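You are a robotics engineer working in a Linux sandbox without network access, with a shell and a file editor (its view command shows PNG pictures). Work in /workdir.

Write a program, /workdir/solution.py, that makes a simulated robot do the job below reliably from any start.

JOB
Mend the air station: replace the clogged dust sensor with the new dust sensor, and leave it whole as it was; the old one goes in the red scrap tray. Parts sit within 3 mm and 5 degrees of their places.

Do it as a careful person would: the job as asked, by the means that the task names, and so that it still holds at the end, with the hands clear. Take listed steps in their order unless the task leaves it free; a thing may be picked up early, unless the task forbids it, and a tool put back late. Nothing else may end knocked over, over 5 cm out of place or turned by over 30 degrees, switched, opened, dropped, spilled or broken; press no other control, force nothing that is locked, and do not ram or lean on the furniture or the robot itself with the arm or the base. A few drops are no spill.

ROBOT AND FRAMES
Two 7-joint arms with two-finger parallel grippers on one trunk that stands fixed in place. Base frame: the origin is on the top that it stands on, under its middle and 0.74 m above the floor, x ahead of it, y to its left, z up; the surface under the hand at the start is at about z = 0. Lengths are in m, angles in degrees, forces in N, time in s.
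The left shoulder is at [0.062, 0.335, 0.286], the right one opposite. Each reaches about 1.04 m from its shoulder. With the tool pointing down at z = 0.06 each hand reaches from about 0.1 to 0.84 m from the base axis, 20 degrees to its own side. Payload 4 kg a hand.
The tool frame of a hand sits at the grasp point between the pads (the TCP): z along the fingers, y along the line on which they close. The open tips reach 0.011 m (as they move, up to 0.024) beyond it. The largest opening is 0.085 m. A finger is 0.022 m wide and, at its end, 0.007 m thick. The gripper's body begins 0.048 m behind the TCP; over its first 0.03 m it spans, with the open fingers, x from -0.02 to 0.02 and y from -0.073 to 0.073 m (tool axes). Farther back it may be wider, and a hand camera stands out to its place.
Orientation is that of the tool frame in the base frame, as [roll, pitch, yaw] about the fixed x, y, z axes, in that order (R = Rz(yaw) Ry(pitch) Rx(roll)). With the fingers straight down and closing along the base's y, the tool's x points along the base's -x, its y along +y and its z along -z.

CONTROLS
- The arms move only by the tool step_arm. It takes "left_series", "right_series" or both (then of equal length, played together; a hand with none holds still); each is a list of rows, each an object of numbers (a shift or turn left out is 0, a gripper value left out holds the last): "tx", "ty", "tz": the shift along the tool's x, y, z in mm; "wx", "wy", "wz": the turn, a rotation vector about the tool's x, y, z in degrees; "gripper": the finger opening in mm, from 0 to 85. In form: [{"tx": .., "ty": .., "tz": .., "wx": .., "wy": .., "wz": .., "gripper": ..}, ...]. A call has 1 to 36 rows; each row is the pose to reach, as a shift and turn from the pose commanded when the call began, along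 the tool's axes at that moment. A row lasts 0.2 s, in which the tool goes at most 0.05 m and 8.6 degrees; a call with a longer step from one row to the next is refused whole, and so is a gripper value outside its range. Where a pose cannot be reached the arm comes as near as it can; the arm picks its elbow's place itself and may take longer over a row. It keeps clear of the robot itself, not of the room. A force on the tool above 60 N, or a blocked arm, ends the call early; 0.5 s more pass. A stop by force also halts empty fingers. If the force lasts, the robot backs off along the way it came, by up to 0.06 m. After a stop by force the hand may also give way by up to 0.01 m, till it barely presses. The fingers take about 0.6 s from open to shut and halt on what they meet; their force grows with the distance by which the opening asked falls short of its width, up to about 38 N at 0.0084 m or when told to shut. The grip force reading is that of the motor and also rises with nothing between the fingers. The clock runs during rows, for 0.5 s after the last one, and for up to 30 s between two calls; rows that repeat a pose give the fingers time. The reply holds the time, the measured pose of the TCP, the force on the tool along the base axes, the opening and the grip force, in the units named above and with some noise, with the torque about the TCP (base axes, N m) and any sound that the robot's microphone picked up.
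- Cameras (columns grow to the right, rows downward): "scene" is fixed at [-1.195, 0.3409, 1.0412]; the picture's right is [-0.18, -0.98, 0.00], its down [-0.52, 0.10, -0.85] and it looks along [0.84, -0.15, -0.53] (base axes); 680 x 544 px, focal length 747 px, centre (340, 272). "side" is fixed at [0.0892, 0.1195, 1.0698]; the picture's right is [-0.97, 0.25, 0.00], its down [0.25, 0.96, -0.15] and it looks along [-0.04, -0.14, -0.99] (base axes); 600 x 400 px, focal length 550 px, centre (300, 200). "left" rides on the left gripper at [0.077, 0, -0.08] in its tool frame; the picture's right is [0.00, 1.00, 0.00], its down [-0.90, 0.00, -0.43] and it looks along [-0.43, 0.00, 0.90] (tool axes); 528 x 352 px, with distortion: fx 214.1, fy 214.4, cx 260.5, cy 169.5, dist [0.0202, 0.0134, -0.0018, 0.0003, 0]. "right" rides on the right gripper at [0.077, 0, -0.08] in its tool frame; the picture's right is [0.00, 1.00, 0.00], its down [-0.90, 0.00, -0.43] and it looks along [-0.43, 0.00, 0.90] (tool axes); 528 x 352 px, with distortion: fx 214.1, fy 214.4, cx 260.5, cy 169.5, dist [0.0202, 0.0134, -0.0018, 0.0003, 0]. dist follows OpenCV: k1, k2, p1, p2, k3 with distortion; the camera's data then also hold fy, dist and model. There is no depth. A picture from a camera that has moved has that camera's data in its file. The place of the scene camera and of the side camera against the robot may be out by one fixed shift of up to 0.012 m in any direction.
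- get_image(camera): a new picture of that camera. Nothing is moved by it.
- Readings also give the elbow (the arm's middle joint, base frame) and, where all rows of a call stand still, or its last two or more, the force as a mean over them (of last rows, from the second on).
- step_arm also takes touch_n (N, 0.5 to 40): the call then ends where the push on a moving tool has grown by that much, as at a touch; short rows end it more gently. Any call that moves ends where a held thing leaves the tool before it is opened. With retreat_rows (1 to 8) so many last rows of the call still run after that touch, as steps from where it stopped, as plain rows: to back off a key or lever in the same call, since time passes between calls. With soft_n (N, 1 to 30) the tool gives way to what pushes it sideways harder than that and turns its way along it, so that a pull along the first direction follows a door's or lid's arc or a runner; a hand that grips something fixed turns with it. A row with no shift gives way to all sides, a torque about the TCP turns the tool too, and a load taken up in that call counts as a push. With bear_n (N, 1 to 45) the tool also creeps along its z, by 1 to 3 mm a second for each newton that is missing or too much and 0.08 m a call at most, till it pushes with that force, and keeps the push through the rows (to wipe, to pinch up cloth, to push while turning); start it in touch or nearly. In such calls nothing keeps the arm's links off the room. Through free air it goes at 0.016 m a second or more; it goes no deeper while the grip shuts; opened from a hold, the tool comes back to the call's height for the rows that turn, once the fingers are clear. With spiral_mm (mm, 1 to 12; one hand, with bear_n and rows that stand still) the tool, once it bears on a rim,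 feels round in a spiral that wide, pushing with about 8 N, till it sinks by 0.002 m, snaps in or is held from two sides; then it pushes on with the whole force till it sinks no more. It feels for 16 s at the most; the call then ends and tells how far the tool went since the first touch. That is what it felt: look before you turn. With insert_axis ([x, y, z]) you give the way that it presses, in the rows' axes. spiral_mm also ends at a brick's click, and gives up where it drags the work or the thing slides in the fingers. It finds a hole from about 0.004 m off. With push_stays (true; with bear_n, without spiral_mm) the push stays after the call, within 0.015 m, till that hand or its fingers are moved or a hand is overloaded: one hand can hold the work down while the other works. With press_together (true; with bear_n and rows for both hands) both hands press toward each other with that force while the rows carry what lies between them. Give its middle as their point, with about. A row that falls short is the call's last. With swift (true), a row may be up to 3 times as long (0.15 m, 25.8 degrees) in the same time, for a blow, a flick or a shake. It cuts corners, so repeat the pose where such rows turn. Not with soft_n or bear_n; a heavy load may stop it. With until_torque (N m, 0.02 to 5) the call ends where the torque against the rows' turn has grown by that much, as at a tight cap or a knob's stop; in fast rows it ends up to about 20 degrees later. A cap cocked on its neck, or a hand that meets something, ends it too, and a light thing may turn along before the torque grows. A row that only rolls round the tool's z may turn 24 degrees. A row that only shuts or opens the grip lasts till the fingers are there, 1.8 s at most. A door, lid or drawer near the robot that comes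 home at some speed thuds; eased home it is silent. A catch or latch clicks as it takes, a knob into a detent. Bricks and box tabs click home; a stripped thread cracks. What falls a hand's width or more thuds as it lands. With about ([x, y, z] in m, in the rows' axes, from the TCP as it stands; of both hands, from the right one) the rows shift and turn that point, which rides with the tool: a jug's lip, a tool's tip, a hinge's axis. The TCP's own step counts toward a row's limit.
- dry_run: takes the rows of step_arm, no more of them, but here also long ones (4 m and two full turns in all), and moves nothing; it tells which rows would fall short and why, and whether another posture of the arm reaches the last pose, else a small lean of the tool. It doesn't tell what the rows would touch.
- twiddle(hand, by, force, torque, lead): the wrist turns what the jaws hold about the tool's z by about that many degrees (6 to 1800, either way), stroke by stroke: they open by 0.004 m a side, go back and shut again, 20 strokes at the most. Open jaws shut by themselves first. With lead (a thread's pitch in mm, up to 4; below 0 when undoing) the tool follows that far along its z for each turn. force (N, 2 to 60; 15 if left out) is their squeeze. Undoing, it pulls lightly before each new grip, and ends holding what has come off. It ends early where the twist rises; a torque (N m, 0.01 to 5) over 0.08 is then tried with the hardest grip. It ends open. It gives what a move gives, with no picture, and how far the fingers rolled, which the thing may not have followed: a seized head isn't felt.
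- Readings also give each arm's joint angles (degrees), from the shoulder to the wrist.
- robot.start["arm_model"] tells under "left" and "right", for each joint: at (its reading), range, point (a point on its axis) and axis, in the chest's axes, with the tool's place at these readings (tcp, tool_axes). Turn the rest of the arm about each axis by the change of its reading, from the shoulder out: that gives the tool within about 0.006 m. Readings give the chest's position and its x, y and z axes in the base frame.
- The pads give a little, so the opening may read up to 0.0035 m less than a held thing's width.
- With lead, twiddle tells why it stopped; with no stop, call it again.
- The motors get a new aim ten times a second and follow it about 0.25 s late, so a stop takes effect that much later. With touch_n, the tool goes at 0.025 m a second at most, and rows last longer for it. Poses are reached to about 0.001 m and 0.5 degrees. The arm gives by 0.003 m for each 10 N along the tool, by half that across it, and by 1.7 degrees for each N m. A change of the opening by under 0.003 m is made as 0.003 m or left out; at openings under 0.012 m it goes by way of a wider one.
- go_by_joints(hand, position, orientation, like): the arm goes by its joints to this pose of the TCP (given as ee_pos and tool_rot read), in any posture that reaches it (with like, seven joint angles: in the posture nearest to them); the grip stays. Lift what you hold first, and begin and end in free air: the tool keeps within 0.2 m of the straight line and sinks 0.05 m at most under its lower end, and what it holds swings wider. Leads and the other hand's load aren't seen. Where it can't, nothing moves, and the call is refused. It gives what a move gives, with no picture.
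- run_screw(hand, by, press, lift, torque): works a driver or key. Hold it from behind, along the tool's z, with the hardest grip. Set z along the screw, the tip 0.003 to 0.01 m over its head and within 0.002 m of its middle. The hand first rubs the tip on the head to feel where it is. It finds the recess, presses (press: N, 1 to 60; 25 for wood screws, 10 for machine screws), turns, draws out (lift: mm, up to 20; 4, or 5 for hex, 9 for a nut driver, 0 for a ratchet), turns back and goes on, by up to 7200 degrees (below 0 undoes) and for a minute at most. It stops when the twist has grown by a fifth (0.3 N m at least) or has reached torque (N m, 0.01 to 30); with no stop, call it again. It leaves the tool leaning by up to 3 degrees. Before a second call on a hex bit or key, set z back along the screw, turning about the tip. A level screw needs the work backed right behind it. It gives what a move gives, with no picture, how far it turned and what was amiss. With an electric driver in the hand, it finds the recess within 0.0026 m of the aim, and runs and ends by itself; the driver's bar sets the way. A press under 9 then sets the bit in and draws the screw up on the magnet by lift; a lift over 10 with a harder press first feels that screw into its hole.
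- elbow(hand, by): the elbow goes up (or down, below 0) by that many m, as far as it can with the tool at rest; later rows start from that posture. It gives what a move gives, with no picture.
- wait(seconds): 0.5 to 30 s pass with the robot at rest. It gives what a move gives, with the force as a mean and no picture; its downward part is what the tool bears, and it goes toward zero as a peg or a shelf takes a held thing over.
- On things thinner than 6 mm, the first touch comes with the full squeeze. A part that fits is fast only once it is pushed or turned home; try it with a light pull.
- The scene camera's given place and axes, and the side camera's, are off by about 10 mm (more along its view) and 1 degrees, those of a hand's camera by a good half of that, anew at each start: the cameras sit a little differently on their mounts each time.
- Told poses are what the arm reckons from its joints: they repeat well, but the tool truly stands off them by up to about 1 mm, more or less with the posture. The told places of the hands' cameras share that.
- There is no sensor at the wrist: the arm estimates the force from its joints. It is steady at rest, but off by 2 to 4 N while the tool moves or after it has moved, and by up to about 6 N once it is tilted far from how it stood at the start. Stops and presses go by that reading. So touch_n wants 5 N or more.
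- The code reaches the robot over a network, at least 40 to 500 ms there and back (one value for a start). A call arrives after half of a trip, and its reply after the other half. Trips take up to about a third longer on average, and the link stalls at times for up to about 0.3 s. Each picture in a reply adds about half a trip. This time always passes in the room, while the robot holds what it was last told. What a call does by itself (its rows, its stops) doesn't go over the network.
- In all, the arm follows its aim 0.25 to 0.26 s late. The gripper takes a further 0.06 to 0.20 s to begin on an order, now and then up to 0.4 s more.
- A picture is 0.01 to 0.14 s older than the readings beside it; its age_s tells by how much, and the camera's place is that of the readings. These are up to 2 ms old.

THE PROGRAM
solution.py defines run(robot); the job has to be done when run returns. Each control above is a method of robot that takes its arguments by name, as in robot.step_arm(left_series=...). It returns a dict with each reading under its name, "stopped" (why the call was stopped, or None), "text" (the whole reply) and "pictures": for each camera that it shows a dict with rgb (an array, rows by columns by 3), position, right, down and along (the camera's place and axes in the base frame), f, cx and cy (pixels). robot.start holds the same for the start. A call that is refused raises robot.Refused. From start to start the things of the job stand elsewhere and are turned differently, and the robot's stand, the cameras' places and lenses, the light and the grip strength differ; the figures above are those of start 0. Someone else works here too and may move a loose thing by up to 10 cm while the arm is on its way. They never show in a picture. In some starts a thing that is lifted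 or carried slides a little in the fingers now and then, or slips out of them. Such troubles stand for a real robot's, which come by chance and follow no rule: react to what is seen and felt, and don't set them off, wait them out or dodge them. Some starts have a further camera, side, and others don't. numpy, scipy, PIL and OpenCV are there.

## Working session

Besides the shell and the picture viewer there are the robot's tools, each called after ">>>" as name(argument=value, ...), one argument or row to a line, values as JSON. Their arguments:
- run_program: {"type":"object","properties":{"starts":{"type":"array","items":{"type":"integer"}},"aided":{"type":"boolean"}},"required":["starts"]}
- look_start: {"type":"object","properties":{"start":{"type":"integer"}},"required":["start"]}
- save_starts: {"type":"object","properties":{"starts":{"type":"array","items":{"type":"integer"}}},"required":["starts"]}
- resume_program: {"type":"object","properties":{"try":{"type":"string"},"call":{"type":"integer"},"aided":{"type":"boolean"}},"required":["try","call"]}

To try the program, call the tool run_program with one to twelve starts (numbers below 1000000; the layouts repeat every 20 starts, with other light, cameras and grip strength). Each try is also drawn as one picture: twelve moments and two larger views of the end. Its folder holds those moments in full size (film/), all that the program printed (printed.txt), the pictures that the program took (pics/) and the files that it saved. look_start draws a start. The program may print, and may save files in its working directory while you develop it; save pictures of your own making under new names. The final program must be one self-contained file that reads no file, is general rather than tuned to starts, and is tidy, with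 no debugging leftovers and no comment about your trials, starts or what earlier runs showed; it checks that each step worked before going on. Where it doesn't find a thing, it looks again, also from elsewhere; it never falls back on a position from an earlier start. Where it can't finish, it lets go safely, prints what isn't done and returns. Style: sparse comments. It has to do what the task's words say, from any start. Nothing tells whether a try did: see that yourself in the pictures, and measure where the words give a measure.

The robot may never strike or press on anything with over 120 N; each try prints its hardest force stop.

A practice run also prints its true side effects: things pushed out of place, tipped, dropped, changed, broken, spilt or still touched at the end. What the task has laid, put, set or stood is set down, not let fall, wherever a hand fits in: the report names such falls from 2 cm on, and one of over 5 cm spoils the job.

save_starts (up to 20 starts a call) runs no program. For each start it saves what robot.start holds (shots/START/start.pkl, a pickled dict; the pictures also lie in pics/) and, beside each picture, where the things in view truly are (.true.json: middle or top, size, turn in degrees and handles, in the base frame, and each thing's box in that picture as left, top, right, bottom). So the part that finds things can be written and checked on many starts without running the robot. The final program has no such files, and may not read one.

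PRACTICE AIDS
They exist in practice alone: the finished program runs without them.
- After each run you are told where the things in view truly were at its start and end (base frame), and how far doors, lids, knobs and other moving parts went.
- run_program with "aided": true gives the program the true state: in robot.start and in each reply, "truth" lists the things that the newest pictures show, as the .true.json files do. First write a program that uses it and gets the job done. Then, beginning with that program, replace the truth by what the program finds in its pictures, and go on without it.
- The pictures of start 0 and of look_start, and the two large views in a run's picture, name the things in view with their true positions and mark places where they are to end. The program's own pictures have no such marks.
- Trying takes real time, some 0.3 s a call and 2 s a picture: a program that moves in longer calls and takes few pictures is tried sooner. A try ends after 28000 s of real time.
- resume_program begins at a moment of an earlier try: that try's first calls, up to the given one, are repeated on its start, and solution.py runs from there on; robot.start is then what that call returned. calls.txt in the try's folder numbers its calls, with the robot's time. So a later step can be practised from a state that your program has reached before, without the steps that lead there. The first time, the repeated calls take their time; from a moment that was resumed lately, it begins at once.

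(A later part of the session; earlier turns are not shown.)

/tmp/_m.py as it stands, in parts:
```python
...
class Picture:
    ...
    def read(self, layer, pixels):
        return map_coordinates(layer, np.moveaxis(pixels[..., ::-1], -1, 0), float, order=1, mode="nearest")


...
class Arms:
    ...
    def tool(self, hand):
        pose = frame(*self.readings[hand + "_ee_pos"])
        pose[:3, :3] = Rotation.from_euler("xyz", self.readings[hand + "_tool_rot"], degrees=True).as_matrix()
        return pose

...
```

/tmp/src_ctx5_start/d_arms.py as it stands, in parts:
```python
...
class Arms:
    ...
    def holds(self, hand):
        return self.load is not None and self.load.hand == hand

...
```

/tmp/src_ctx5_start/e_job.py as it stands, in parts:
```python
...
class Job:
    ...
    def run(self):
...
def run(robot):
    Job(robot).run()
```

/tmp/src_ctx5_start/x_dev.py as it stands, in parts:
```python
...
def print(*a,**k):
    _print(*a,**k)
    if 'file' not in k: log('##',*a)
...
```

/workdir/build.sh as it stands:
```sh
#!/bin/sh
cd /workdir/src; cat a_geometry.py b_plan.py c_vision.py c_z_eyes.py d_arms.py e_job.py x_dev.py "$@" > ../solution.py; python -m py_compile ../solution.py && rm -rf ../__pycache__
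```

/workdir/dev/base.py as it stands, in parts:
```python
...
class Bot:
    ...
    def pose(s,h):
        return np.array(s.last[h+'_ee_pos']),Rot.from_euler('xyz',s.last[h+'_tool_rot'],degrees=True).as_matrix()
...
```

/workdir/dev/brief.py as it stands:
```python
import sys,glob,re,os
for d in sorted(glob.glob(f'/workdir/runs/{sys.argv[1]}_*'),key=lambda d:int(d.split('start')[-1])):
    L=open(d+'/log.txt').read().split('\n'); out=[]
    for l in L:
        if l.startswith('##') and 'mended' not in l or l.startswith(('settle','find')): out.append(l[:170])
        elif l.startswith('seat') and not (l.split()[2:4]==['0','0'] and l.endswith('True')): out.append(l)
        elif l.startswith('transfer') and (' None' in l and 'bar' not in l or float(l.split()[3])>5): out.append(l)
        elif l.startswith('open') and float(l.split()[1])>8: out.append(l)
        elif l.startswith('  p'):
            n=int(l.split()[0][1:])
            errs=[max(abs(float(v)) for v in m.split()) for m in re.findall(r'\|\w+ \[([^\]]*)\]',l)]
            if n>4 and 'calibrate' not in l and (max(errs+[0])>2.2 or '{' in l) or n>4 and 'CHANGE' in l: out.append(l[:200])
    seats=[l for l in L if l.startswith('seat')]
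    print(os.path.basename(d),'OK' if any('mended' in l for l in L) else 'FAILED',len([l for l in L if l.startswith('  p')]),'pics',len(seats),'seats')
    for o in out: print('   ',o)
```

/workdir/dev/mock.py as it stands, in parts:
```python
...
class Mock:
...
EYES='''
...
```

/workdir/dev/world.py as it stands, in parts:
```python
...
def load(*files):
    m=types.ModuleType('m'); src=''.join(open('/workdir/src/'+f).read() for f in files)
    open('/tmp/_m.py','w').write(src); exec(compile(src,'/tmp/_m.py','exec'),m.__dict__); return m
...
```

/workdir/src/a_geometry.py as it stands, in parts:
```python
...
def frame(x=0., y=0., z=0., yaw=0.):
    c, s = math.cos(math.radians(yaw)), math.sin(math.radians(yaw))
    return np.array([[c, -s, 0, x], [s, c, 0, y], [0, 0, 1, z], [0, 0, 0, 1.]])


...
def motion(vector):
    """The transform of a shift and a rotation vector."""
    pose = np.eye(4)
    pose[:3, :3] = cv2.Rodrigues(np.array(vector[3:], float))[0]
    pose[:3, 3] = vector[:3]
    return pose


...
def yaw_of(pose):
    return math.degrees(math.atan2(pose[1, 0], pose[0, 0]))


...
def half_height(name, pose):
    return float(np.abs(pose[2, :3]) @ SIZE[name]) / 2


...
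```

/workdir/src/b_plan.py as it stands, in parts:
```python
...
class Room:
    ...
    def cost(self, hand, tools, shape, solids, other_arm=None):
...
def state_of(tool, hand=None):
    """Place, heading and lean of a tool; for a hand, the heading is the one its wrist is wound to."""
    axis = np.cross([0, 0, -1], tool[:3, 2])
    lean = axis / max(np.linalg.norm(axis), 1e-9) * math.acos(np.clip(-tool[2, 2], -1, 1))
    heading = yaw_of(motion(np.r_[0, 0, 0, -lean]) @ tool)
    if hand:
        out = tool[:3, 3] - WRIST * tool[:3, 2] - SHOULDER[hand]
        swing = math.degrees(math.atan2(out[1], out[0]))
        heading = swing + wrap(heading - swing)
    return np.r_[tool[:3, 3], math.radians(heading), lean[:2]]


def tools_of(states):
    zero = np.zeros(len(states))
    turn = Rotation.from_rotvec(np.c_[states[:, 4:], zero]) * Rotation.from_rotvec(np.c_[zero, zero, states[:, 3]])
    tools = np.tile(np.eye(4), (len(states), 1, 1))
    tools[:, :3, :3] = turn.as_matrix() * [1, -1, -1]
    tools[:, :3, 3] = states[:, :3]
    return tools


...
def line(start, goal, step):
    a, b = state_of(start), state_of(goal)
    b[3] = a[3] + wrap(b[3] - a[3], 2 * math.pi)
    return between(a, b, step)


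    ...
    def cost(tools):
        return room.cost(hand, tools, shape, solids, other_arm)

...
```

```bash
cd /workdir && cat > /tmp/t6.py <<'EOF'
import sys; sys.path.insert(0,'/workdir/dev')
from mock import *
np.set_printoptions(precision=3,suppress=True,linewidth=200)
M=load('a_geometry.py','b_plan.py','c_vision.py','c_z_eyes.py','d_arms.py','e_job.py'); exec(EYES,M.__dict__)
L,*seed=sys.argv[1].split(':')
R=Mock(M,int(L),int(seed[0]) if seed else None); J=M.Job(R); r0=M.route; n=0
def spy(room,hand,start,goal,shape,solids,other,lowest):
    w=r0(room,hand,start,goal,shape,solids,other,lowest)
    if J.arms.holds(hand) and w:
        L=J.arms.load; b=[(t@L.pose)[2,3]-M.half_height(L.name,t@L.pose) for t in w]
        if max(b)>.065:
            print(L.name,hand,M.state_of(start,hand),M.state_of(goal,hand),lowest); print(np.array(b)); print(room.cost(hand,w,shape,solids,other))
            print('direct',room.cost(hand,M.line(start,goal,.02),shape,solids,other)); print({k:(v[:3,3],round(M.yaw_of(v))) for k,v in room.pose.items()})
    return w
M.route=spy
J.run()
EOF
export OMP_NUM_THREADS=1 OPENBLAS_NUM_THREADS=1; python /tmp/t6.py 15 > /tmp/a.txt & python /tmp/t6.py 0; wait; cat /tmp/a.txt
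```

```text
new right [ 0.103 -0.116  0.078  0.925 -0.223  0.168] [ 0.115  0.124  0.096  1.239 -0.264  0.091] 0.0757804824802519
[0.057 0.071 0.071 0.071 0.071 0.071 0.071 0.071 0.071 0.071 0.071 0.071 0.071 0.071 0.071 0.071 0.071 0.061 0.061]
[0.    0.    0.    0.    0.    0.114 0.444 0.37  0.289 0.221 0.008 0.    0.    0.    0.    0.    0.    0.    0.   ]
direct [  0.      0.453 188.23  336.462 308.055 278.187 156.246   0.      0.      0.      0.      0.      0.   ]
{'base': (array([0.125, 0.154, 0.006]), -109), 'hood': (array([ 0.32, -0.04,  0.02]), -109), 'bar': (array([0.2  , 0.12 , 0.005]), -109), 'old': (array([ 0.192, -0.022,  0.015]), -88), 'new': (array([ 0.1  , -0.12 ,  0.054]), 53), 'tray': (array([ 0.192, -0.022,  0.011]), -148)}
The air station is mended.
hood right [ 0.208  0.141  0.099  3.927  0.247 -0.247] [ 0.122  0.218  0.101 -0.785  0.247  0.247] 0.07948116593005711
[0.076 0.091 0.091 0.089 0.087 0.085 0.083 0.081 0.079 0.077 0.075 0.073 0.071 0.069 0.068 0.067 0.066 0.065 0.065 0.064 0.064 0.065 0.065 0.066 0.066 0.065 0.065 0.064 0.064 0.065 0.065 0.066 0.067
 0.068 0.069 0.071 0.073 0.075 0.077 0.079 0.081 0.083 0.085 0.087 0.089 0.091 0.091 0.077 0.063 0.063]
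[0.378 0.461 0.461 0.326 0.214 0.125 0.059 0.018 0.    0.    0.    0.    0.    0.    0.    0.    0.    0.    0.    0.    0.    0.    0.    0.    0.    0.    0.    0.    0.    0.    0.    0.    0.
 0.    0.    0.    0.    0.    0.    0.    0.    0.    0.    0.    0.    0.019 0.019 0.011 0.005 0.005]
direct [  0.624   1.072   1.625  67.641 227.019 381.039 311.579 167.98   29.196   1.596   1.166   0.812   0.529   0.311   0.154   0.053   0.005]
{'base': (array([0.211, 0.144, 0.006]), -135), 'hood': (array([0.211, 0.144, 0.081]), -135), 'bar': (array([0.211, 0.144, 0.042]), -135), 'old': (array([0.211, 0.144, 0.026]), -135), 'new': (array([ 0.166, -0.013,  0.011]), 122), 'tray': (array([ 0.257, -0.054,  0.011]), 66)}
The air station is mended.
```

```bash
cd /workdir && python - <<'EOF'
p='src/b_plan.py'; s=open(p).read()
s=s.replace('''    """Place, heading and lean of a tool; for a hand, the heading is the one its wrist is wound to."""
    axis = np.cross([0, 0, -1], tool[:3, 2])
    lean = axis / max(np.linalg.norm(axis), 1e-9) * math.acos(np.clip(-tool[2, 2], -1, 1))
    heading = yaw_of(motion(np.r_[0, 0, 0, -lean]) @ tool)
''','''    """Place, heading and lean (about the heading's axes) of a tool; for a hand, the heading its wrist is wound to."""
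    axis = np.cross([0, 0, -1], tool[:3, 2])
    lean = axis / max(np.linalg.norm(axis), 1e-9) * math.acos(np.clip(-tool[2, 2], -1, 1))
    heading = yaw_of(motion(np.r_[0, 0, 0, -lean]) @ tool)
''')
s=s.replace("    return np.r_[tool[:3, 3], math.radians(heading), lean[:2]]","    return np.r_[tool[:3, 3], math.radians(heading), lean @ frame(yaw=heading)[:3, :2]]")
s=s.replace("    turn = Rotation.from_rotvec(np.c_[states[:, 4:], zero]) * Rotation.from_rotvec(np.c_[zero, zero, states[:, 3]])","    turn = Rotation.from_rotvec(np.c_[zero, zero, states[:, 3]]) * Rotation.from_rotvec(np.c_[states[:, 4:], zero])")
open(p,'w').write(s)
EOF
export OMP_NUM_THREADS=1 OPENBLAS_NUM_THREADS=1; (python dev/mock.py 3 8 9 10 11 12 13 14 0 2 > /tmp/m1.txt &  python dev/mock.py 7 15 16 17 18 19 1 4 5 6 > /tmp/m2.txt; wait); cat /tmp/m1.txt /tmp/m2.txt | grep -v mended
```

```text
3 cpu 14 t 251 calls 151 pics 42 env [0.037 0.119 0.112] top 0.061  [] 
8 cpu 11 t 256 calls 156 pics 42 env [0.036 0.128 0.191] top 0.061  [] 
9 cpu 10 t 271 calls 169 pics 42 env [0.014 0.097 0.057] top 0.061  [('right', 'feel<reach<transfer', [0.38, 0.06, 0.04])] 
10 cpu 12 t 286 calls 177 pics 45 env [0.039 0.098 0.105] top 0.061  [] 
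11 cpu 12 t 256 calls 156 pics 42 env [0.046 0.099 0.144] top 0.061  [] 
12 cpu 11 t 248 calls 155 pics 42 env [0.021 0.143 0.157] top 0.061  [] 
13 cpu 14 t 250 calls 160 pics 42 env [0.016 0.113 0.151] top 0.061  [('left', 'reach<transfer', [0.36, 0.05, 0.11])] 
14 cpu 14 t 251 calls 156 pics 42 env [0.054 0.205 0.137] top 0.061  [] 
0 cpu 20 t 323 calls 190 pics 50 env [0.033 0.088 0.093] top 0.071  [] ('new', 'hover<put')
2 cpu 14 t 268 calls 161 pics 42 env [0.029 0.094 0.062] top 0.061  [] 
7 cpu 14 t 292 calls 181 pics 42 env [0.048 0.118 0.099] top 0.061  [] 
15 cpu 12 t 272 calls 175 pics 42 env [0.032 0.179 0.157] top 0.073  [] ('hood', 'hover<put')
16 cpu 12 t 262 calls 160 pics 42 env [0.004 0.121 0.107] top 0.061  [('left', 'feel<reach<transfer', [0.41, 0.05, 0.04])] 
17 cpu 14 t 322 calls 194 pics 45 env [0.034 0.137 0.142] top 0.061  [] 
18 cpu 18 t 333 calls 198 pics 50 env [0.044 0.127 0.147] top 0.061  [] 
19 cpu 12 t 244 calls 151 pics 42 env [0.024 0.141 0.157] top 0.061  [] 
1 cpu 11 t 270 calls 169 pics 42 env [0.044 0.131 0.108] top 0.061  [] 
4 cpu 12 t 258 calls 155 pics 42 env [0.053 0.152 0.157] top 0.061  [] 
5 cpu 17 t 296 calls 183 pics 45 env [0.05  0.085 0.013] top 0.061  [('right', 'overlook<survey', [0.52, -0.09, 0.25])] 
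6 cpu 11 t 266 calls 163 pics 42 env [0.053 0.153 0.152] top 0.061  [] 
```

```bash
cd /workdir && ./build.sh && export OMP_NUM_THREADS=1 OPENBLAS_NUM_THREADS=1; (nohup python dev/mock.py $(for s in 1 2; do for l in $(seq 0 19); do echo $l:$s; done; done) > /tmp/m3.txt 2>&1 &) ; echo started
```

```text
started
```

>>> run_program(
  starts=[200,201,206,207,208,210,212,215,219,214],
  aided=true,
)

```text
start 200: the program ran to its end; ended at 402 s after 241 calls; force stops 0; side effects: none; picture: runs/022_start200/film.png
truly, at the start (base frame, m): air station base middle [0.125, 0.154, 0.024], turned -109.0 degrees; new dust sensor middle [0.074, -0.073, 0.011], turned 53.0 degrees; air station hood middle [0.125, 0.154, 0.032], turned -109.0 degrees; red scrap tray top [0.192, -0.022, 0.004], turned -148.0 degrees; orange power switch middle [0.47, 0.207, 0.089], slid to 0.0 (shut 0.0, open 0.016); red plug middle [0.413, 0.458, 0.006], turned 135.0 degrees; red plug middle [0.444, 0.427, 0.006], turned 135.0 degrees; yellow plug middle [0.476, 0.394, 0.006], turned 135.0 degrees; scrap tray middle [0.192, -0.022, 0.011], turned -148.0 degrees; patch chart middle [0.674, 0.126, 0.187], turned -135.0 degrees; blue patch lead middle [0.331, 0.218, 0.003]; yellow plug middle [0.507, 0.363, 0.006], turned 135.0 degrees; green plug middle [0.341, 0.386, 0.006], turned -45.0 degrees; green plug middle [0.372, 0.355, 0.006], turned -45.0 degrees; blue plug middle [0.405, 0.323, 0.006], turned -45.0 degrees; blue plug middle [0.436, 0.292, 0.006], turned -45.0 degrees
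truly, at the end (base frame, m): air station base middle [0.125, 0.154, 0.024], turned -109.0 degrees; new dust sensor middle [0.125, 0.154, 0.026], turned 71.0 degrees; clamp bar middle [0.126, 0.154, 0.042], turned -109.0 degrees; air station hood middle [0.125, 0.154, 0.032], turned -109.0 degrees; clogged dust sensor middle [0.192, -0.021, 0.015], turned -88.0 degrees; red scrap tray top [0.192, -0.022, 0.004], turned -148.0 degrees; orange power switch middle [0.47, 0.207, 0.089], slid to 0.0 (shut 0.0, open 0.016); blue plug middle [0.405, 0.323, 0.006], turned -45.0 degrees; green plug middle [0.372, 0.355, 0.006], turned -45.0 degrees; blue plug middle [0.436, 0.292, 0.006], turned -45.0 degrees; green plug middle [0.341, 0.386, 0.006], turned -45.0 degrees; yellow plug middle [0.476, 0.394, 0.006], turned 135.0 degrees; red plug middle [0.444, 0.427, 0.006], turned 135.0 degrees; yellow plug middle [0.507, 0.363, 0.006], turned 135.0 degrees; red plug middle [0.413, 0.458, 0.006], turned 135.0 degrees; blue patch lead middle [0.331, 0.218, 0.003]
truly, parts that move: orange power switch slides from 0 (shut) to 16 (open) mm: 0 at the start, 0 to 0 on the way, 0 at the end
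The air station is mended.

start 201: the program ran to its end; ended at 412 s after 231 calls; force stops 0; side effects: none; picture: runs/022_start201/film.png
truly, at the start (base frame, m): air station base middle [0.144, 0.157, 0.024], turned 161.0 degrees; new dust sensor middle [0.086, -0.063, 0.011], turned -28.0 degrees; air station hood middle [0.144, 0.157, 0.032], turned 161.0 degrees; red scrap tray top [0.221, -0.006, 0.004], turned -126.0 degrees; red plug middle [0.448, 0.493, 0.006], turned 135.0 degrees; red plug middle [0.479, 0.462, 0.006], turned 135.0 degrees; yellow plug middle [0.512, 0.429, 0.006], turned 135.0 degrees; yellow plug middle [0.543, 0.398, 0.006], turned 135.0 degrees; green plug middle [0.377, 0.422, 0.006], turned -45.0 degrees; green plug middle [0.408, 0.391, 0.006], turned -45.0 degrees; blue plug middle [0.44, 0.358, 0.006], turned -45.0 degrees; blue plug middle [0.471, 0.327, 0.006], turned -45.0 degrees; orange power switch middle [0.506, 0.242, 0.089], slid to 0.0 (shut 0.0, open 0.016); scrap tray middle [0.221, -0.006, 0.011], turned -126.0 degrees; green patch lead middle [0.303, 0.317, 0.003]; patch chart middle [0.709, 0.161, 0.187], turned -135.0 degrees
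truly, at the end (base frame, m): air station base middle [0.144, 0.158, 0.024], turned 161.0 degrees; new dust sensor middle [0.144, 0.158, 0.026], turned -19.0 degrees; air station hood middle [0.144, 0.158, 0.032], turned 161.0 degrees; clogged dust sensor middle [0.22, -0.006, 0.015], turned 144.0 degrees; red scrap tray top [0.221, -0.006, 0.004], turned -126.0 degrees; green plug middle [0.378, 0.423, 0.006], turned -45.0 degrees; scrap tray middle [0.221, -0.006, 0.011], turned -126.0 degrees; green plug middle [0.408, 0.391, 0.006], turned -45.0 degrees; red plug middle [0.448, 0.493, 0.006], turned 135.0 degrees; green patch lead middle [0.303, 0.318, 0.003]; red plug middle [0.479, 0.462, 0.006], turned 135.0 degrees; blue plug middle [0.44, 0.358, 0.006], turned -45.0 degrees; blue patch lead middle [0.366, 0.253, 0.003]; yellow plug middle [0.512, 0.429, 0.006], turned 135.0 degrees; blue plug middle [0.471, 0.327, 0.006], turned -45.0 degrees; orange power switch middle [0.506, 0.242, 0.089], slid to 0.0 (shut 0.0, open 0.016)
truly, parts that move: orange power switch slides from 0 (shut) to 16 (open) mm: 0 at the start, 0 to 0 on the way, 0 at the end
Trouble: the clamp bar is not to be seen where it was.
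The air station is mended.

start 206: the program ran to its end; ended at 406 s after 196 calls; force stops 0; side effects: none; picture: runs/022_start206/film.png
truly, at the start (base frame, m): air station base middle [0.206, 0.011, 0.024], turned -105.0 degrees; new dust sensor middle [0.428, -0.037, 0.011], turned 20.0 degrees; air station hood middle [0.206, 0.011, 0.032], turned -105.0 degrees; red scrap tray top [0.375, -0.147, 0.004], turned 170.0 degrees; orange power switch middle [0.436, 0.279, 0.089], slid to 0.0 (shut 0.0, open 0.016); blue patch lead middle [0.33, 0.188, 0.003]; patch chart middle [0.637, 0.365, 0.187], turned -90.0 degrees; blue plug middle [0.352, 0.315, 0.006], turned 0.0 degrees; green patch lead middle [0.24, 0.188, 0.003]; blue plug middle [0.308, 0.315, 0.006], turned 0.0 degrees; scrap tray middle [0.375, -0.147, 0.011], turned 170.0 degrees; green plug middle [0.262, 0.315, 0.006], turned 0.0 degrees; green plug middle [0.218, 0.315, 0.006], turned 0.0 degrees; yellow plug middle [0.352, 0.416, 0.006], turned -180.0 degrees; yellow plug middle [0.308, 0.416, 0.006], turned -180.0 degrees; red plug middle [0.262, 0.416, 0.006], turned -180.0 degrees
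truly, at the end (base frame, m): air station base middle [0.206, 0.011, 0.024], turned -105.0 degrees; new dust sensor middle [0.206, 0.011, 0.026], turned 75.0 degrees; air station hood middle [0.206, 0.011, 0.032], turned -105.0 degrees; clogged dust sensor middle [0.376, -0.147, 0.015], turned -100.0 degrees; red scrap tray top [0.375, -0.147, 0.004], turned 170.0 degrees; green patch lead middle [0.24, 0.188, 0.003]; blue patch lead middle [0.33, 0.188, 0.003]; scrap tray middle [0.375, -0.147, 0.011], turned 170.0 degrees; green plug middle [0.218, 0.315, 0.006], turned 0.0 degrees; green plug middle [0.262, 0.315, 0.006], turned 0.0 degrees; blue plug middle [0.308, 0.315, 0.006], turned 0.0 degrees; orange power switch middle [0.436, 0.279, 0.089], slid to 0.0 (shut 0.0, open 0.016); blue plug middle [0.352, 0.315, 0.006], turned 0.0 degrees; red plug middle [0.218, 0.416, 0.006], turned -180.0 degrees; red plug middle [0.262, 0.416, 0.006], turned -180.0 degrees
truly, parts that move: orange power switch slides from 0 (shut) to 16 (open) mm: 0 at the start, 0 to 0 on the way, 0 at the end
The air station is mended.

start 207: the program ran to its end; ended at 333 s after 200 calls; force stops 0; side effects: none; picture: runs/022_start207/film.png
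truly, at the start (base frame, m): air station base middle [0.272, 0.11, 0.024], turned -139.0 degrees; new dust sensor middle [0.223, -0.042, 0.011], turned -48.0 degrees; air station hood middle [0.272, 0.11, 0.032], turned -139.0 degrees; red scrap tray top [0.341, 0.018, 0.004], turned 125.0 degrees; orange power switch middle [0.576, 0.242, 0.089], slid to 0.0 (shut 0.0, open 0.016); blue plug middle [0.511, 0.358, 0.006], turned -45.0 degrees; green plug middle [0.478, 0.391, 0.006], turned -45.0 degrees; blue plug middle [0.542, 0.327, 0.006], turned -45.0 degrees; green plug middle [0.447, 0.422, 0.006], turned -45.0 degrees; yellow plug middle [0.582, 0.429, 0.006], turned 135.0 degrees; red plug middle [0.55, 0.462, 0.006], turned 135.0 degrees; yellow plug middle [0.613, 0.398, 0.006], turned 135.0 degrees; red plug middle [0.519, 0.493, 0.006], turned 135.0 degrees; blue patch lead middle [0.437, 0.253, 0.003]; green patch lead middle [0.374, 0.317, 0.003]; scrap tray middle [0.341, 0.018, 0.011], turned 125.0 degrees
truly, at the end (base frame, m): air station base middle [0.272, 0.11, 0.024], turned -139.0 degrees; new dust sensor middle [0.273, 0.11, 0.026], turned -139.0 degrees; air station hood middle [0.272, 0.11, 0.032], turned -139.0 degrees; clogged dust sensor middle [0.341, 0.018, 0.015], turned -144.0 degrees; red scrap tray top [0.341, 0.018, 0.004], turned 125.0 degrees; green patch lead middle [0.374, 0.317, 0.003]; blue patch lead middle [0.437, 0.253, 0.003]; green plug middle [0.478, 0.391, 0.006], turned -45.0 degrees; green plug middle [0.447, 0.422, 0.006], turned -45.0 degrees; scrap tray middle [0.341, 0.018, 0.011], turned 125.0 degrees; orange power switch middle [0.576, 0.242, 0.089], slid to 0.0 (shut 0.0, open 0.016); red plug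 middle [0.519, 0.493, 0.006], turned 135.0 degrees; patch chart middle [0.78, 0.161, 0.187], turned -135.0 degrees
truly, parts that move: orange power switch slides from 0 (shut) to 16 (open) mm: 0 at the start, 0 to 0 on the way, 0 at the end
The air station is mended.

start 208: the program ran to its end; ended at 398 s after 246 calls; force stops 0; side effects: none; picture: runs/022_start208/film.png
truly, at the start (base frame, m): air station base middle [0.212, -0.072, 0.024], turned -114.0 degrees; new dust sensor middle [0.308, 0.051, 0.011], turned 174.0 degrees; air station hood middle [0.212, -0.072, 0.032], turned -114.0 degrees; red scrap tray top [0.371, -0.191, 0.004], turned -121.0 degrees; orange power switch middle [0.436, 0.279, 0.089], slid to 0.0 (shut 0.0, open 0.016); patch chart middle [0.637, 0.365, 0.187], turned -90.0 degrees; scrap tray middle [0.371, -0.191, 0.011], turned -121.0 degrees; blue patch lead middle [0.33, 0.188, 0.003]; blue plug middle [0.352, 0.315, 0.006], turned 0.0 degrees; green patch lead middle [0.24, 0.188, 0.003]; blue plug middle [0.308, 0.315, 0.006], turned 0.0 degrees; green plug middle [0.262, 0.315, 0.006], turned 0.0 degrees; yellow plug middle [0.352, 0.416, 0.006], turned -180.0 degrees
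truly, at the end (base frame, m): air station base middle [0.212, -0.073, 0.024], turned -114.0 degrees; new dust sensor middle [0.212, -0.073, 0.026], turned 66.0 degrees; air station hood middle [0.212, -0.073, 0.032], turned -114.0 degrees; clogged dust sensor middle [0.372, -0.191, 0.015], turned -60.0 degrees; red scrap tray top [0.371, -0.191, 0.004], turned -121.0 degrees; scrap tray middle [0.371, -0.191, 0.011], turned -121.0 degrees; green patch lead middle [0.24, 0.188, 0.003]; blue patch lead middle [0.33, 0.188, 0.003]; orange power switch middle [0.436, 0.279, 0.089], slid to 0.0 (shut 0.0, open 0.016); green plug middle [0.262, 0.315, 0.006], turned 0.0 degrees; green plug middle [0.218, 0.315, 0.006], turned 0.0 degrees; blue plug middle [0.308, 0.315, 0.006], turned 0.0 degrees; blue plug middle [0.352, 0.315, 0.006], turned 0.0 degrees
truly, parts that move: orange power switch slides from 0 (shut) to 16 (open) mm: 0 at the start, 0 to 0 on the way, 0 at the end
Trouble: the hood is not to be seen where it was.
The air station is mended.

start 210: the program ran to its end; ended at 318 s after 196 calls; force stops 0; side effects: none; picture: runs/022_start210/film.png
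truly, at the start (base frame, m): air station base middle [0.316, 0.093, 0.024], turned -104.0 degrees; new dust sensor middle [0.147, 0.201, 0.011], turned -88.0 degrees; air station hood middle [0.316, 0.093, 0.032], turned -104.0 degrees; red scrap tray top [0.237, -0.059, 0.004], turned 70.0 degrees; green plug middle [0.447, 0.422, 0.006], turned -45.0 degrees; green plug middle [0.478, 0.391, 0.006], turned -45.0 degrees; blue plug middle [0.511, 0.358, 0.006], turned -45.0 degrees; orange power switch middle [0.576, 0.243, 0.089], slid to 0.0 (shut 0.0, open 0.016); red plug middle [0.519, 0.493, 0.006], turned 135.0 degrees; red plug middle [0.55, 0.462, 0.006], turned 135.0 degrees; blue plug middle [0.542, 0.327, 0.006], turned -45.0 degrees; green patch lead middle [0.374, 0.317, 0.003]; yellow plug middle [0.582, 0.43, 0.006], turned 135.0 degrees; blue patch lead middle [0.437, 0.253, 0.003]; yellow plug middle [0.613, 0.398, 0.006], turned 135.0 degrees; scrap tray middle [0.237, -0.059, 0.011], turned 70.0 degrees
truly, at the end (base frame, m): air station base middle [0.318, 0.092, 0.024], turned -105.0 degrees; new dust sensor middle [0.318, 0.092, 0.026], turned -105.0 degrees; air station hood middle [0.318, 0.092, 0.032], turned -105.0 degrees; clogged dust sensor middle [0.237, -0.058, 0.015], turned -50.0 degrees; red scrap tray top [0.237, -0.059, 0.004], turned 70.0 degrees; scrap tray middle [0.237, -0.059, 0.011], turned 70.0 degrees; green patch lead middle [0.374, 0.317, 0.003]; orange power switch middle [0.576, 0.243, 0.089], slid to 0.0 (shut 0.0, open 0.016); blue patch lead middle [0.437, 0.253, 0.003]; green plug middle [0.478, 0.391, 0.006], turned -45.0 degrees; green plug middle [0.447, 0.422, 0.006], turned -45.0 degrees; blue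 plug middle [0.511, 0.358, 0.006], turned -45.0 degrees; blue plug middle [0.542, 0.327, 0.006], turned -45.0 degrees; red plug middle [0.55, 0.462, 0.006], turned 135.0 degrees; red plug middle [0.519, 0.493, 0.006], turned 135.0 degrees; yellow plug middle [0.582, 0.43, 0.006], turned 135.0 degrees
truly, parts that move: orange power switch slides from 0 (shut) to 16 (open) mm: 0 at the start, 0 to 0 on the way, 0 at the end
Trouble: the clogged sensor left the fingers.
The air station is mended.

start 212: the program ran to its end; ended at 332 s after 205 calls; force stops 0; side effects: none; picture: runs/022_start212/film.png
truly, at the start (base frame, m): air station base middle [0.193, 0.137, 0.024], turned -180.0 degrees; new dust sensor middle [0.319, 0.032, 0.011], turned -124.0 degrees; air station hood middle [0.193, 0.137, 0.032], turned -180.0 degrees; red scrap tray top [0.257, -0.055, 0.004], turned 28.0 degrees; green plug middle [0.447, 0.422, 0.006], turned -45.0 degrees; green plug middle [0.478, 0.391, 0.006], turned -45.0 degrees; red plug middle [0.519, 0.493, 0.006], turned 135.0 degrees; red plug middle [0.55, 0.462, 0.006], turned 135.0 degrees; blue plug middle [0.511, 0.358, 0.006], turned -45.0 degrees; yellow plug middle [0.582, 0.429, 0.006], turned 135.0 degrees; orange power switch middle [0.576, 0.242, 0.089], slid to 0.0 (shut 0.0, open 0.016); blue plug middle [0.542, 0.327, 0.006], turned -45.0 degrees; green patch lead middle [0.374, 0.317, 0.003]; yellow plug middle [0.613, 0.398, 0.006], turned 135.0 degrees; scrap tray middle [0.257, -0.055, 0.011], turned 28.0 degrees; blue patch lead middle [0.437, 0.253, 0.003]
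truly, at the end (base frame, m): air station base middle [0.193, 0.138, 0.024], turned -179.0 degrees; new dust sensor middle [0.193, 0.138, 0.026], turned -180.0 degrees; air station hood middle [0.193, 0.138, 0.032], turned -179.0 degrees; clogged dust sensor middle [0.258, -0.056, 0.015], turned 148.0 degrees; red scrap tray top [0.257, -0.055, 0.004], turned 28.0 degrees; green plug middle [0.447, 0.422, 0.006], turned -45.0 degrees; green patch lead middle [0.374, 0.317, 0.003]; red plug middle [0.519, 0.493, 0.006], turned 135.0 degrees; blue patch lead middle [0.437, 0.253, 0.003]; red plug middle [0.55, 0.462, 0.006], turned 135.0 degrees; orange power switch middle [0.576, 0.242, 0.089], slid to 0.0 (shut 0.0, open 0.016); scrap tray middle [0.257, -0.055, 0.011], turned 28.0 degrees
truly, parts that move: orange power switch slides from 0 (shut) to 16 (open) mm: 0 at the start, 0 to 0 on the way, 0 at the end
The air station is mended.

start 215: the program ran to its end; ended at 352 s after 205 calls; force stops 0; side effects: none; picture: runs/022_start215/film.png
truly, at the start (base frame, m): air station base middle [0.211, 0.144, 0.024], turned -135.0 degrees; new dust sensor middle [0.166, -0.013, 0.011], turned 122.0 degrees; air station hood middle [0.211, 0.144, 0.032], turned -135.0 degrees; red scrap tray top [0.257, -0.054, 0.004], turned 66.0 degrees; red plug middle [0.515, 0.427, 0.006], turned 135.0 degrees; red plug middle [0.483, 0.458, 0.006], turned 135.0 degrees; yellow plug middle [0.547, 0.394, 0.006], turned 135.0 degrees; orange power switch middle [0.541, 0.207, 0.089], slid to 0.0 (shut 0.0, open 0.016); green plug middle [0.443, 0.355, 0.006], turned -45.0 degrees; green plug middle [0.412, 0.386, 0.006], turned -45.0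 degrees; yellow plug middle [0.578, 0.363, 0.006], turned 135.0 degrees; blue plug middle [0.476, 0.323, 0.006], turned -45.0 degrees; blue plug middle [0.507, 0.292, 0.006], turned -45.0 degrees; scrap tray middle [0.257, -0.054, 0.011], turned 66.0 degrees; green patch lead middle [0.338, 0.281, 0.003]; blue patch lead middle [0.402, 0.218, 0.003]
truly, at the end (base frame, m): air station base middle [0.211, 0.143, 0.024], turned -137.0 degrees; new dust sensor middle [0.211, 0.143, 0.026], turned 43.0 degrees; air station hood middle [0.211, 0.143, 0.032], turned -137.0 degrees; clogged dust sensor middle [0.257, -0.053, 0.015], turned -174.0 degrees; red scrap tray top [0.257, -0.054, 0.004], turned 66.0 degrees; green patch lead middle [0.338, 0.281, 0.003]; scrap tray middle [0.257, -0.054, 0.011], turned 66.0 degrees; blue patch lead middle [0.402, 0.218, 0.003]; green plug middle [0.412, 0.386, 0.006], turned -45.0 degrees; green plug middle [0.443, 0.355, 0.006], turned -45.0 degrees; orange power switch middle [0.541, 0.207, 0.089], slid to 0.0 (shut 0.0, open 0.016); blue plug middle [0.476, 0.323, 0.006], turned -45.0 degrees; red plug middle [0.483, 0.458, 0.006], turned 135.0 degrees; blue plug middle [0.507, 0.292, 0.006], turned -45.0 degrees; red plug middle [0.515, 0.427, 0.006], turned 135.0 degrees; yellow plug middle [0.547, 0.394, 0.006], turned 135.0 degrees
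truly, parts that move: orange power switch slides from 0 (shut) to 16 (open) mm: 0 at the start, 0 to 0 on the way, 0 at the end
The air station is mended.

start 219: the program ran to its end; ended at 322 s after 194 calls; force stops 0; side effects: none; picture: runs/022_start219/film.png
truly, at the start (base frame, m): air station base middle [0.22, 0.111, 0.024], turned -126.0 degrees; new dust sensor middle [0.135, 0.011, 0.011], turned -101.0 degrees; air station hood middle [0.22, 0.111, 0.032], turned -126.0 degrees; red scrap tray top [0.33, 0.04, 0.004], turned 42.0 degrees; red plug middle [0.483, 0.458, 0.006], turned 135.0 degrees; red plug middle [0.515, 0.427, 0.006], turned 135.0 degrees; green plug middle [0.412, 0.386, 0.006], turned -45.0 degrees; yellow plug middle [0.547, 0.394, 0.006], turned 135.0 degrees; scrap tray middle [0.33, 0.04, 0.011], turned 42.0 degrees; green plug middle [0.443, 0.355, 0.006], turned -45.0 degrees; yellow plug middle [0.578, 0.363, 0.006], turned 135.0 degrees; blue plug middle [0.476, 0.323, 0.006], turned -45.0 degrees; blue plug middle [0.507, 0.292, 0.006], turned -45.0 degrees; orange power switch middle [0.541, 0.207, 0.089], slid to 0.0 (shut 0.0, open 0.016); green patch lead middle [0.338, 0.281, 0.003]; blue patch lead middle [0.402, 0.218, 0.003]
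truly, at the end (base frame, m): air station base middle [0.22, 0.111, 0.024], turned -126.0 degrees; new dust sensor middle [0.22, 0.111, 0.026], turned -126.0 degrees; air station hood middle [0.22, 0.111, 0.032], turned -126.0 degrees; clogged dust sensor middle [0.33, 0.04, 0.015], turned -78.0 degrees; red scrap tray top [0.33, 0.04, 0.004], turned 42.0 degrees; green plug middle [0.443, 0.355, 0.006], turned -45.0 degrees; green plug middle [0.412, 0.386, 0.006], turned -45.0 degrees; green patch lead middle [0.338, 0.281, 0.003]; blue plug middle [0.476, 0.323, 0.006], turned -45.0 degrees; blue patch lead middle [0.402, 0.218, 0.003]; blue plug middle [0.507, 0.292, 0.006], turned -45.0 degrees; orange power switch middle [0.541, 0.207, 0.089], slid to 0.0 (shut 0.0, open 0.016); scrap tray middle [0.33, 0.04, 0.011], turned 42.0 degrees; red plug middle [0.515, 0.427, 0.006], turned 135.0 degrees; red plug middle [0.483, 0.458, 0.006], turned 135.0 degrees; yellow plug middle [0.547, 0.394, 0.006], turned 135.0 degrees
truly, parts that move: orange power switch slides from 0 (shut) to 16 (open) mm: 0 at the start, 0 to 0 on the way, 0 at the end
The air station is mended.

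start 214: the program ran to its end; ended at 336 s after 201 calls; force stops 0; side effects: none; picture: runs/022_start214/film.png
truly, at the start (base frame, m): air station base middle [0.317, -0.043, 0.024], turned -87.0 degrees; new dust sensor middle [0.237, -0.221, 0.011], turned -75.0 degrees; air station hood middle [0.317, -0.043, 0.032], turned -87.0 degrees; red scrap tray top [0.44, -0.112, 0.004], turned -90.0 degrees; orange power switch middle [0.436, 0.279, 0.089], slid to 0.0 (shut 0.0, open 0.016); blue patch lead middle [0.33, 0.188, 0.003]; scrap tray middle [0.44, -0.112, 0.011], turned -90.0 degrees; patch chart middle [0.637, 0.365, 0.187], turned -90.0 degrees; green patch lead middle [0.24, 0.188, 0.003]; blue plug middle [0.352, 0.315, 0.006], turned 0.0 degrees; blue plug middle [0.308, 0.315, 0.006], turned 0.0 degrees; green plug middle [0.262, 0.315, 0.006], turned 0.0 degrees; green plug middle [0.218, 0.315, 0.006], turned 0.0 degrees; yellow plug middle [0.352, 0.416, 0.006], turned -180.0 degrees
truly, at the end (base frame, m): air station base middle [0.317, -0.043, 0.024], turned -87.0 degrees; new dust sensor middle [0.317, -0.043, 0.026], turned -87.0 degrees; air station hood middle [0.317, -0.043, 0.032], turned -86.0 degrees; clogged dust sensor middle [0.44, -0.112, 0.015], turned -30.0 degrees; red scrap tray top [0.44, -0.112, 0.004], turned -90.0 degrees; scrap tray middle [0.44, -0.112, 0.011], turned -90.0 degrees; blue patch lead middle [0.33, 0.188, 0.003]; green patch lead middle [0.24, 0.188, 0.003]; orange power switch middle [0.436, 0.279, 0.089], slid to 0.0 (shut 0.0, open 0.016); blue plug middle [0.352, 0.315, 0.006], turned 0.0 degrees; blue plug middle [0.308, 0.315, 0.006], turned 0.0 degrees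; green plug middle [0.262, 0.315, 0.006], turned 0.0 degrees; green plug middle [0.218, 0.315, 0.006], turned 0.0 degrees
truly, parts that move: orange power switch slides from 0 (shut) to 16 (open) mm: 0 at the start, 0 to 0 on the way, 0 at the end
The air station is mended.
```

```bash
cd /workdir && python dev/brief.py 022; grep -c elbow runs/022_*/log.txt; cat /tmp/m3.txt | grep -v mended
```

```text
022_start200 OK 50 pics 3 seats
    transfer new None 100.0 ('left', 0.044, 8)
022_start201 OK 45 pics 3 seats
      p12 c77 r confirm<let_go | hood s0.96 v1.00 c1.00 x42 |hood [ 1.1 -0.3 -3. ] 0.0 t3 u0.7  
    find bar []
      p29 c154 r reach |  |bar [ 13.6 -73.9   0. ] -0.1 t0 u0.4 CHANGE  {'bar'}
    ## Trouble: the clamp bar is not to be seen where it was.
    find bar []
      p30 c158 r recover<run |  |bar [ 13.6 -73.9   0. ] -0.1 t0 u0.4  {'bar'}
    find bar [(1.0, 24, 1.0, 0.98), (1.0, 18, 1.0, 0.98), (1.0, 18, 1.0, 0.98)]
    settle bar None [0.2665 0.1735 0.005 ] 0 0 0.0
      p31 c166 r search<advance | bar s1.00 v1.00 c0.98 x0 |bar [ 0.5 -0.5  0. ] 0.5 t0 u0.4 CHANGE  
      p38 c197 r reach | hood s1.00 v0.89 c1.00 x27 |hood [ 0.1  0.4 -3. ] 0.1 t3 u0.4  
      p39 c199 r reach | hood s0.92 v1.00 c1.00 x36 |hood [ 1.2 -0.  -3. ] 0.2 t3 u0.4  
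022_start206 OK 41 pics 3 seats
022_start207 OK 41 pics 3 seats
022_start208 OK 48 pics 4 seats
    find hood []
      p37 c193 l reach |  |hood [95.6 25.7  0. ] -6.6 t0 u0.5 CHANGE  {'hood'}
    ## Trouble: the hood is not to be seen where it was.
    find hood []
      p38 c195 l recover<run |  |hood [95.6 25.7  0. ] -6.6 t0 u0.5  {'hood'}
    find hood []
      p39 c198 l search<advance |  |hood [95.6 25.7  0. ] -6.6 t0 u0.5  {'hood'}
    find hood [(0.86, 48, 0.88, 1.0), (0.85, 47, 0.88, 1.0), (0.75, 10, 0.67, 1.0)]
    settle hood None [ 0.3246 -0.0461  0.0196] 0 0 -0.0004
      p40 c201 l search<advance | hood s0.86 v0.88 c1.00 x1 |hood [-0.3 -0.1  0. ] 0.1 t0 u0.4 CHANGE 1.1s 
022_start210 OK 44 pics 3 seats
    ## Trouble: the clogged sensor left the fingers.
    find old [(0.98, 15, 0.8, 1.0), (0.98, 15, 0.8, 1.0), (0.98, 15, 0.8, 1.0), (0.98, 15, 0.8, 1.0)]
    settle old base [0.3179 0.0903 0.023 ] 2 2 0.012
      p19 c98 r recover<run |  |old [ 0.1 -0.1  0. ] -0.0 t0 u0.6 CHANGE 3.9s 
022_start212 OK 41 pics 3 seats
022_start214 OK 41 pics 3 seats
022_start215 OK 41 pics 3 seats
022_start219 OK 44 pics 4 seats
      p36 c160 r reach | hood s0.86 v0.82 c1.00 x0 |hood [ 0.5 -0.1  0. ] -0.2 t0 u0.5 CHANGE  
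runs/022_start200/log.txt:1
runs/022_start201/log.txt:8
runs/022_start206/log.txt:4
runs/022_start207/log.txt:6
runs/022_start208/log.txt:10
runs/022_start210/log.txt:3
runs/022_start212/log.txt:6
runs/022_start214/log.txt:4
runs/022_start215/log.txt:3
runs/022_start219/log.txt:3
0:1 cpu 9 t 277 calls 164 pics 42 env [0.04  0.078 0.107] top 0.061  [] 
1:1 cpu 8 t 254 calls 157 pics 42 env [0.053 0.131 0.094] top 0.061  [] 
2:1 cpu 12 t 265 calls 162 pics 42 env [0.044 0.138 0.062] top 0.061  [] 
3:1 cpu 13 t 247 calls 149 pics 42 env [0.055 0.15  0.136] top 0.061  [] 
4:1 cpu 12 t 258 calls 154 pics 42 env [0.026 0.074 0.113] top 0.061  [] 
5:1 cpu 15 t 253 calls 155 pics 42 env [0.044 0.085 0.013] top 0.061  [('right', 'overlook<survey', [0.52, -0.09, 0.25])] 
6:1 cpu 42 t 269 calls 164 pics 42 env [0.044 0.168 0.123] top 0.061  [] 
7:1 cpu 19 t 272 calls 171 pics 42 env [0.038 0.115 0.078] top 0.061  [] 
8:1 cpu 13 t 263 calls 161 pics 42 env [0.008 0.141 0.171] top 0.061  [('left', 'feel<reach<transfer', [0.36, 0.03, 0.03])] 
9:1 cpu 10 t 275 calls 171 pics 42 env [0.033 0.099 0.057] top 0.061  [] 
10:1 cpu 14 t 326 calls 199 pics 45 env [0.033 0.111 0.105] top 0.061  [] 
11:1 cpu 10 t 253 calls 154 pics 42 env [0.028 0.099 0.13 ] top 0.061  [] 
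12:1 cpu 10 t 260 calls 162 pics 42 env [0.035 0.128 0.086] top 0.061  [] 
13:1 cpu 14 t 253 calls 153 pics 42 env [0.028 0.129 0.142] top 0.061  [] 
14:1 cpu 16 t 245 calls 147 pics 42 env [0.03  0.129 0.082] top 0.061  [] 
15:1 cpu 12 t 250 calls 156 pics 42 env [0.045 0.138 0.086] top 0.061  [] 
16:1 cpu 13 t 251 calls 155 pics 42 env [0.022 0.112 0.15 ] top 0.061  [] 
17:1 cpu 9 t 255 calls 155 pics 42 env [0.045 0.111 0.157] top 0.061  [] 
18:1 cpu 48 t 282 calls 171 pics 45 env [0.037 0.146 0.134] top 0.061  [] 
19:1 cpu 13 t 248 calls 153 pics 42 env [0.039 0.129 0.157] top 0.061  [] 
0:2 cpu 11 t 276 calls 164 pics 42 env [0.029 0.072 0.107] top 0.061  [] 
1:2 cpu 14 t 318 calls 192 pics 45 env [0.036 0.112 0.108] top 0.121  [] ('new', 'hover<put')
2:2 cpu 12 t 233 calls 146 pics 42 env [0.043 0.128 0.062] top 0.061  [] 
3:2 cpu 12 t 255 calls 155 pics 42 env [0.034 0.195 0.174] top 0.061  [] 
4:2 cpu 9 t 264 calls 163 pics 42 env [0.072 0.177 0.166] top 0.061  [] 
5:2 cpu 12 t 238 calls 152 pics 42 env [0.032 0.085 0.013] top 0.061  [('right', 'overlook<survey', [0.52, -0.09, 0.25])] 
6:2 cpu 11 t 240 calls 148 pics 42 env [0.034 0.122 0.152] top 0.061  [] 
7:2 cpu 11 t 247 calls 158 pics 42 env [0.033 0.118 0.099] top 0.061  [] 
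8:2 cpu 8 t 251 calls 149 pics 42 env [0.054 0.214 0.198] top 0.061  [] 
9:2 cpu 9 t 308 calls 194 pics 45 env [0.033 0.099 0.057] top 0.061  [] 
10:2 cpu 10 t 263 calls 163 pics 42 env [0.05  0.111 0.105] top 0.061  [] 
11:2 cpu 38 t 294 calls 181 pics 42 env [0.062 0.099 0.203] top 0.061  [] 
```

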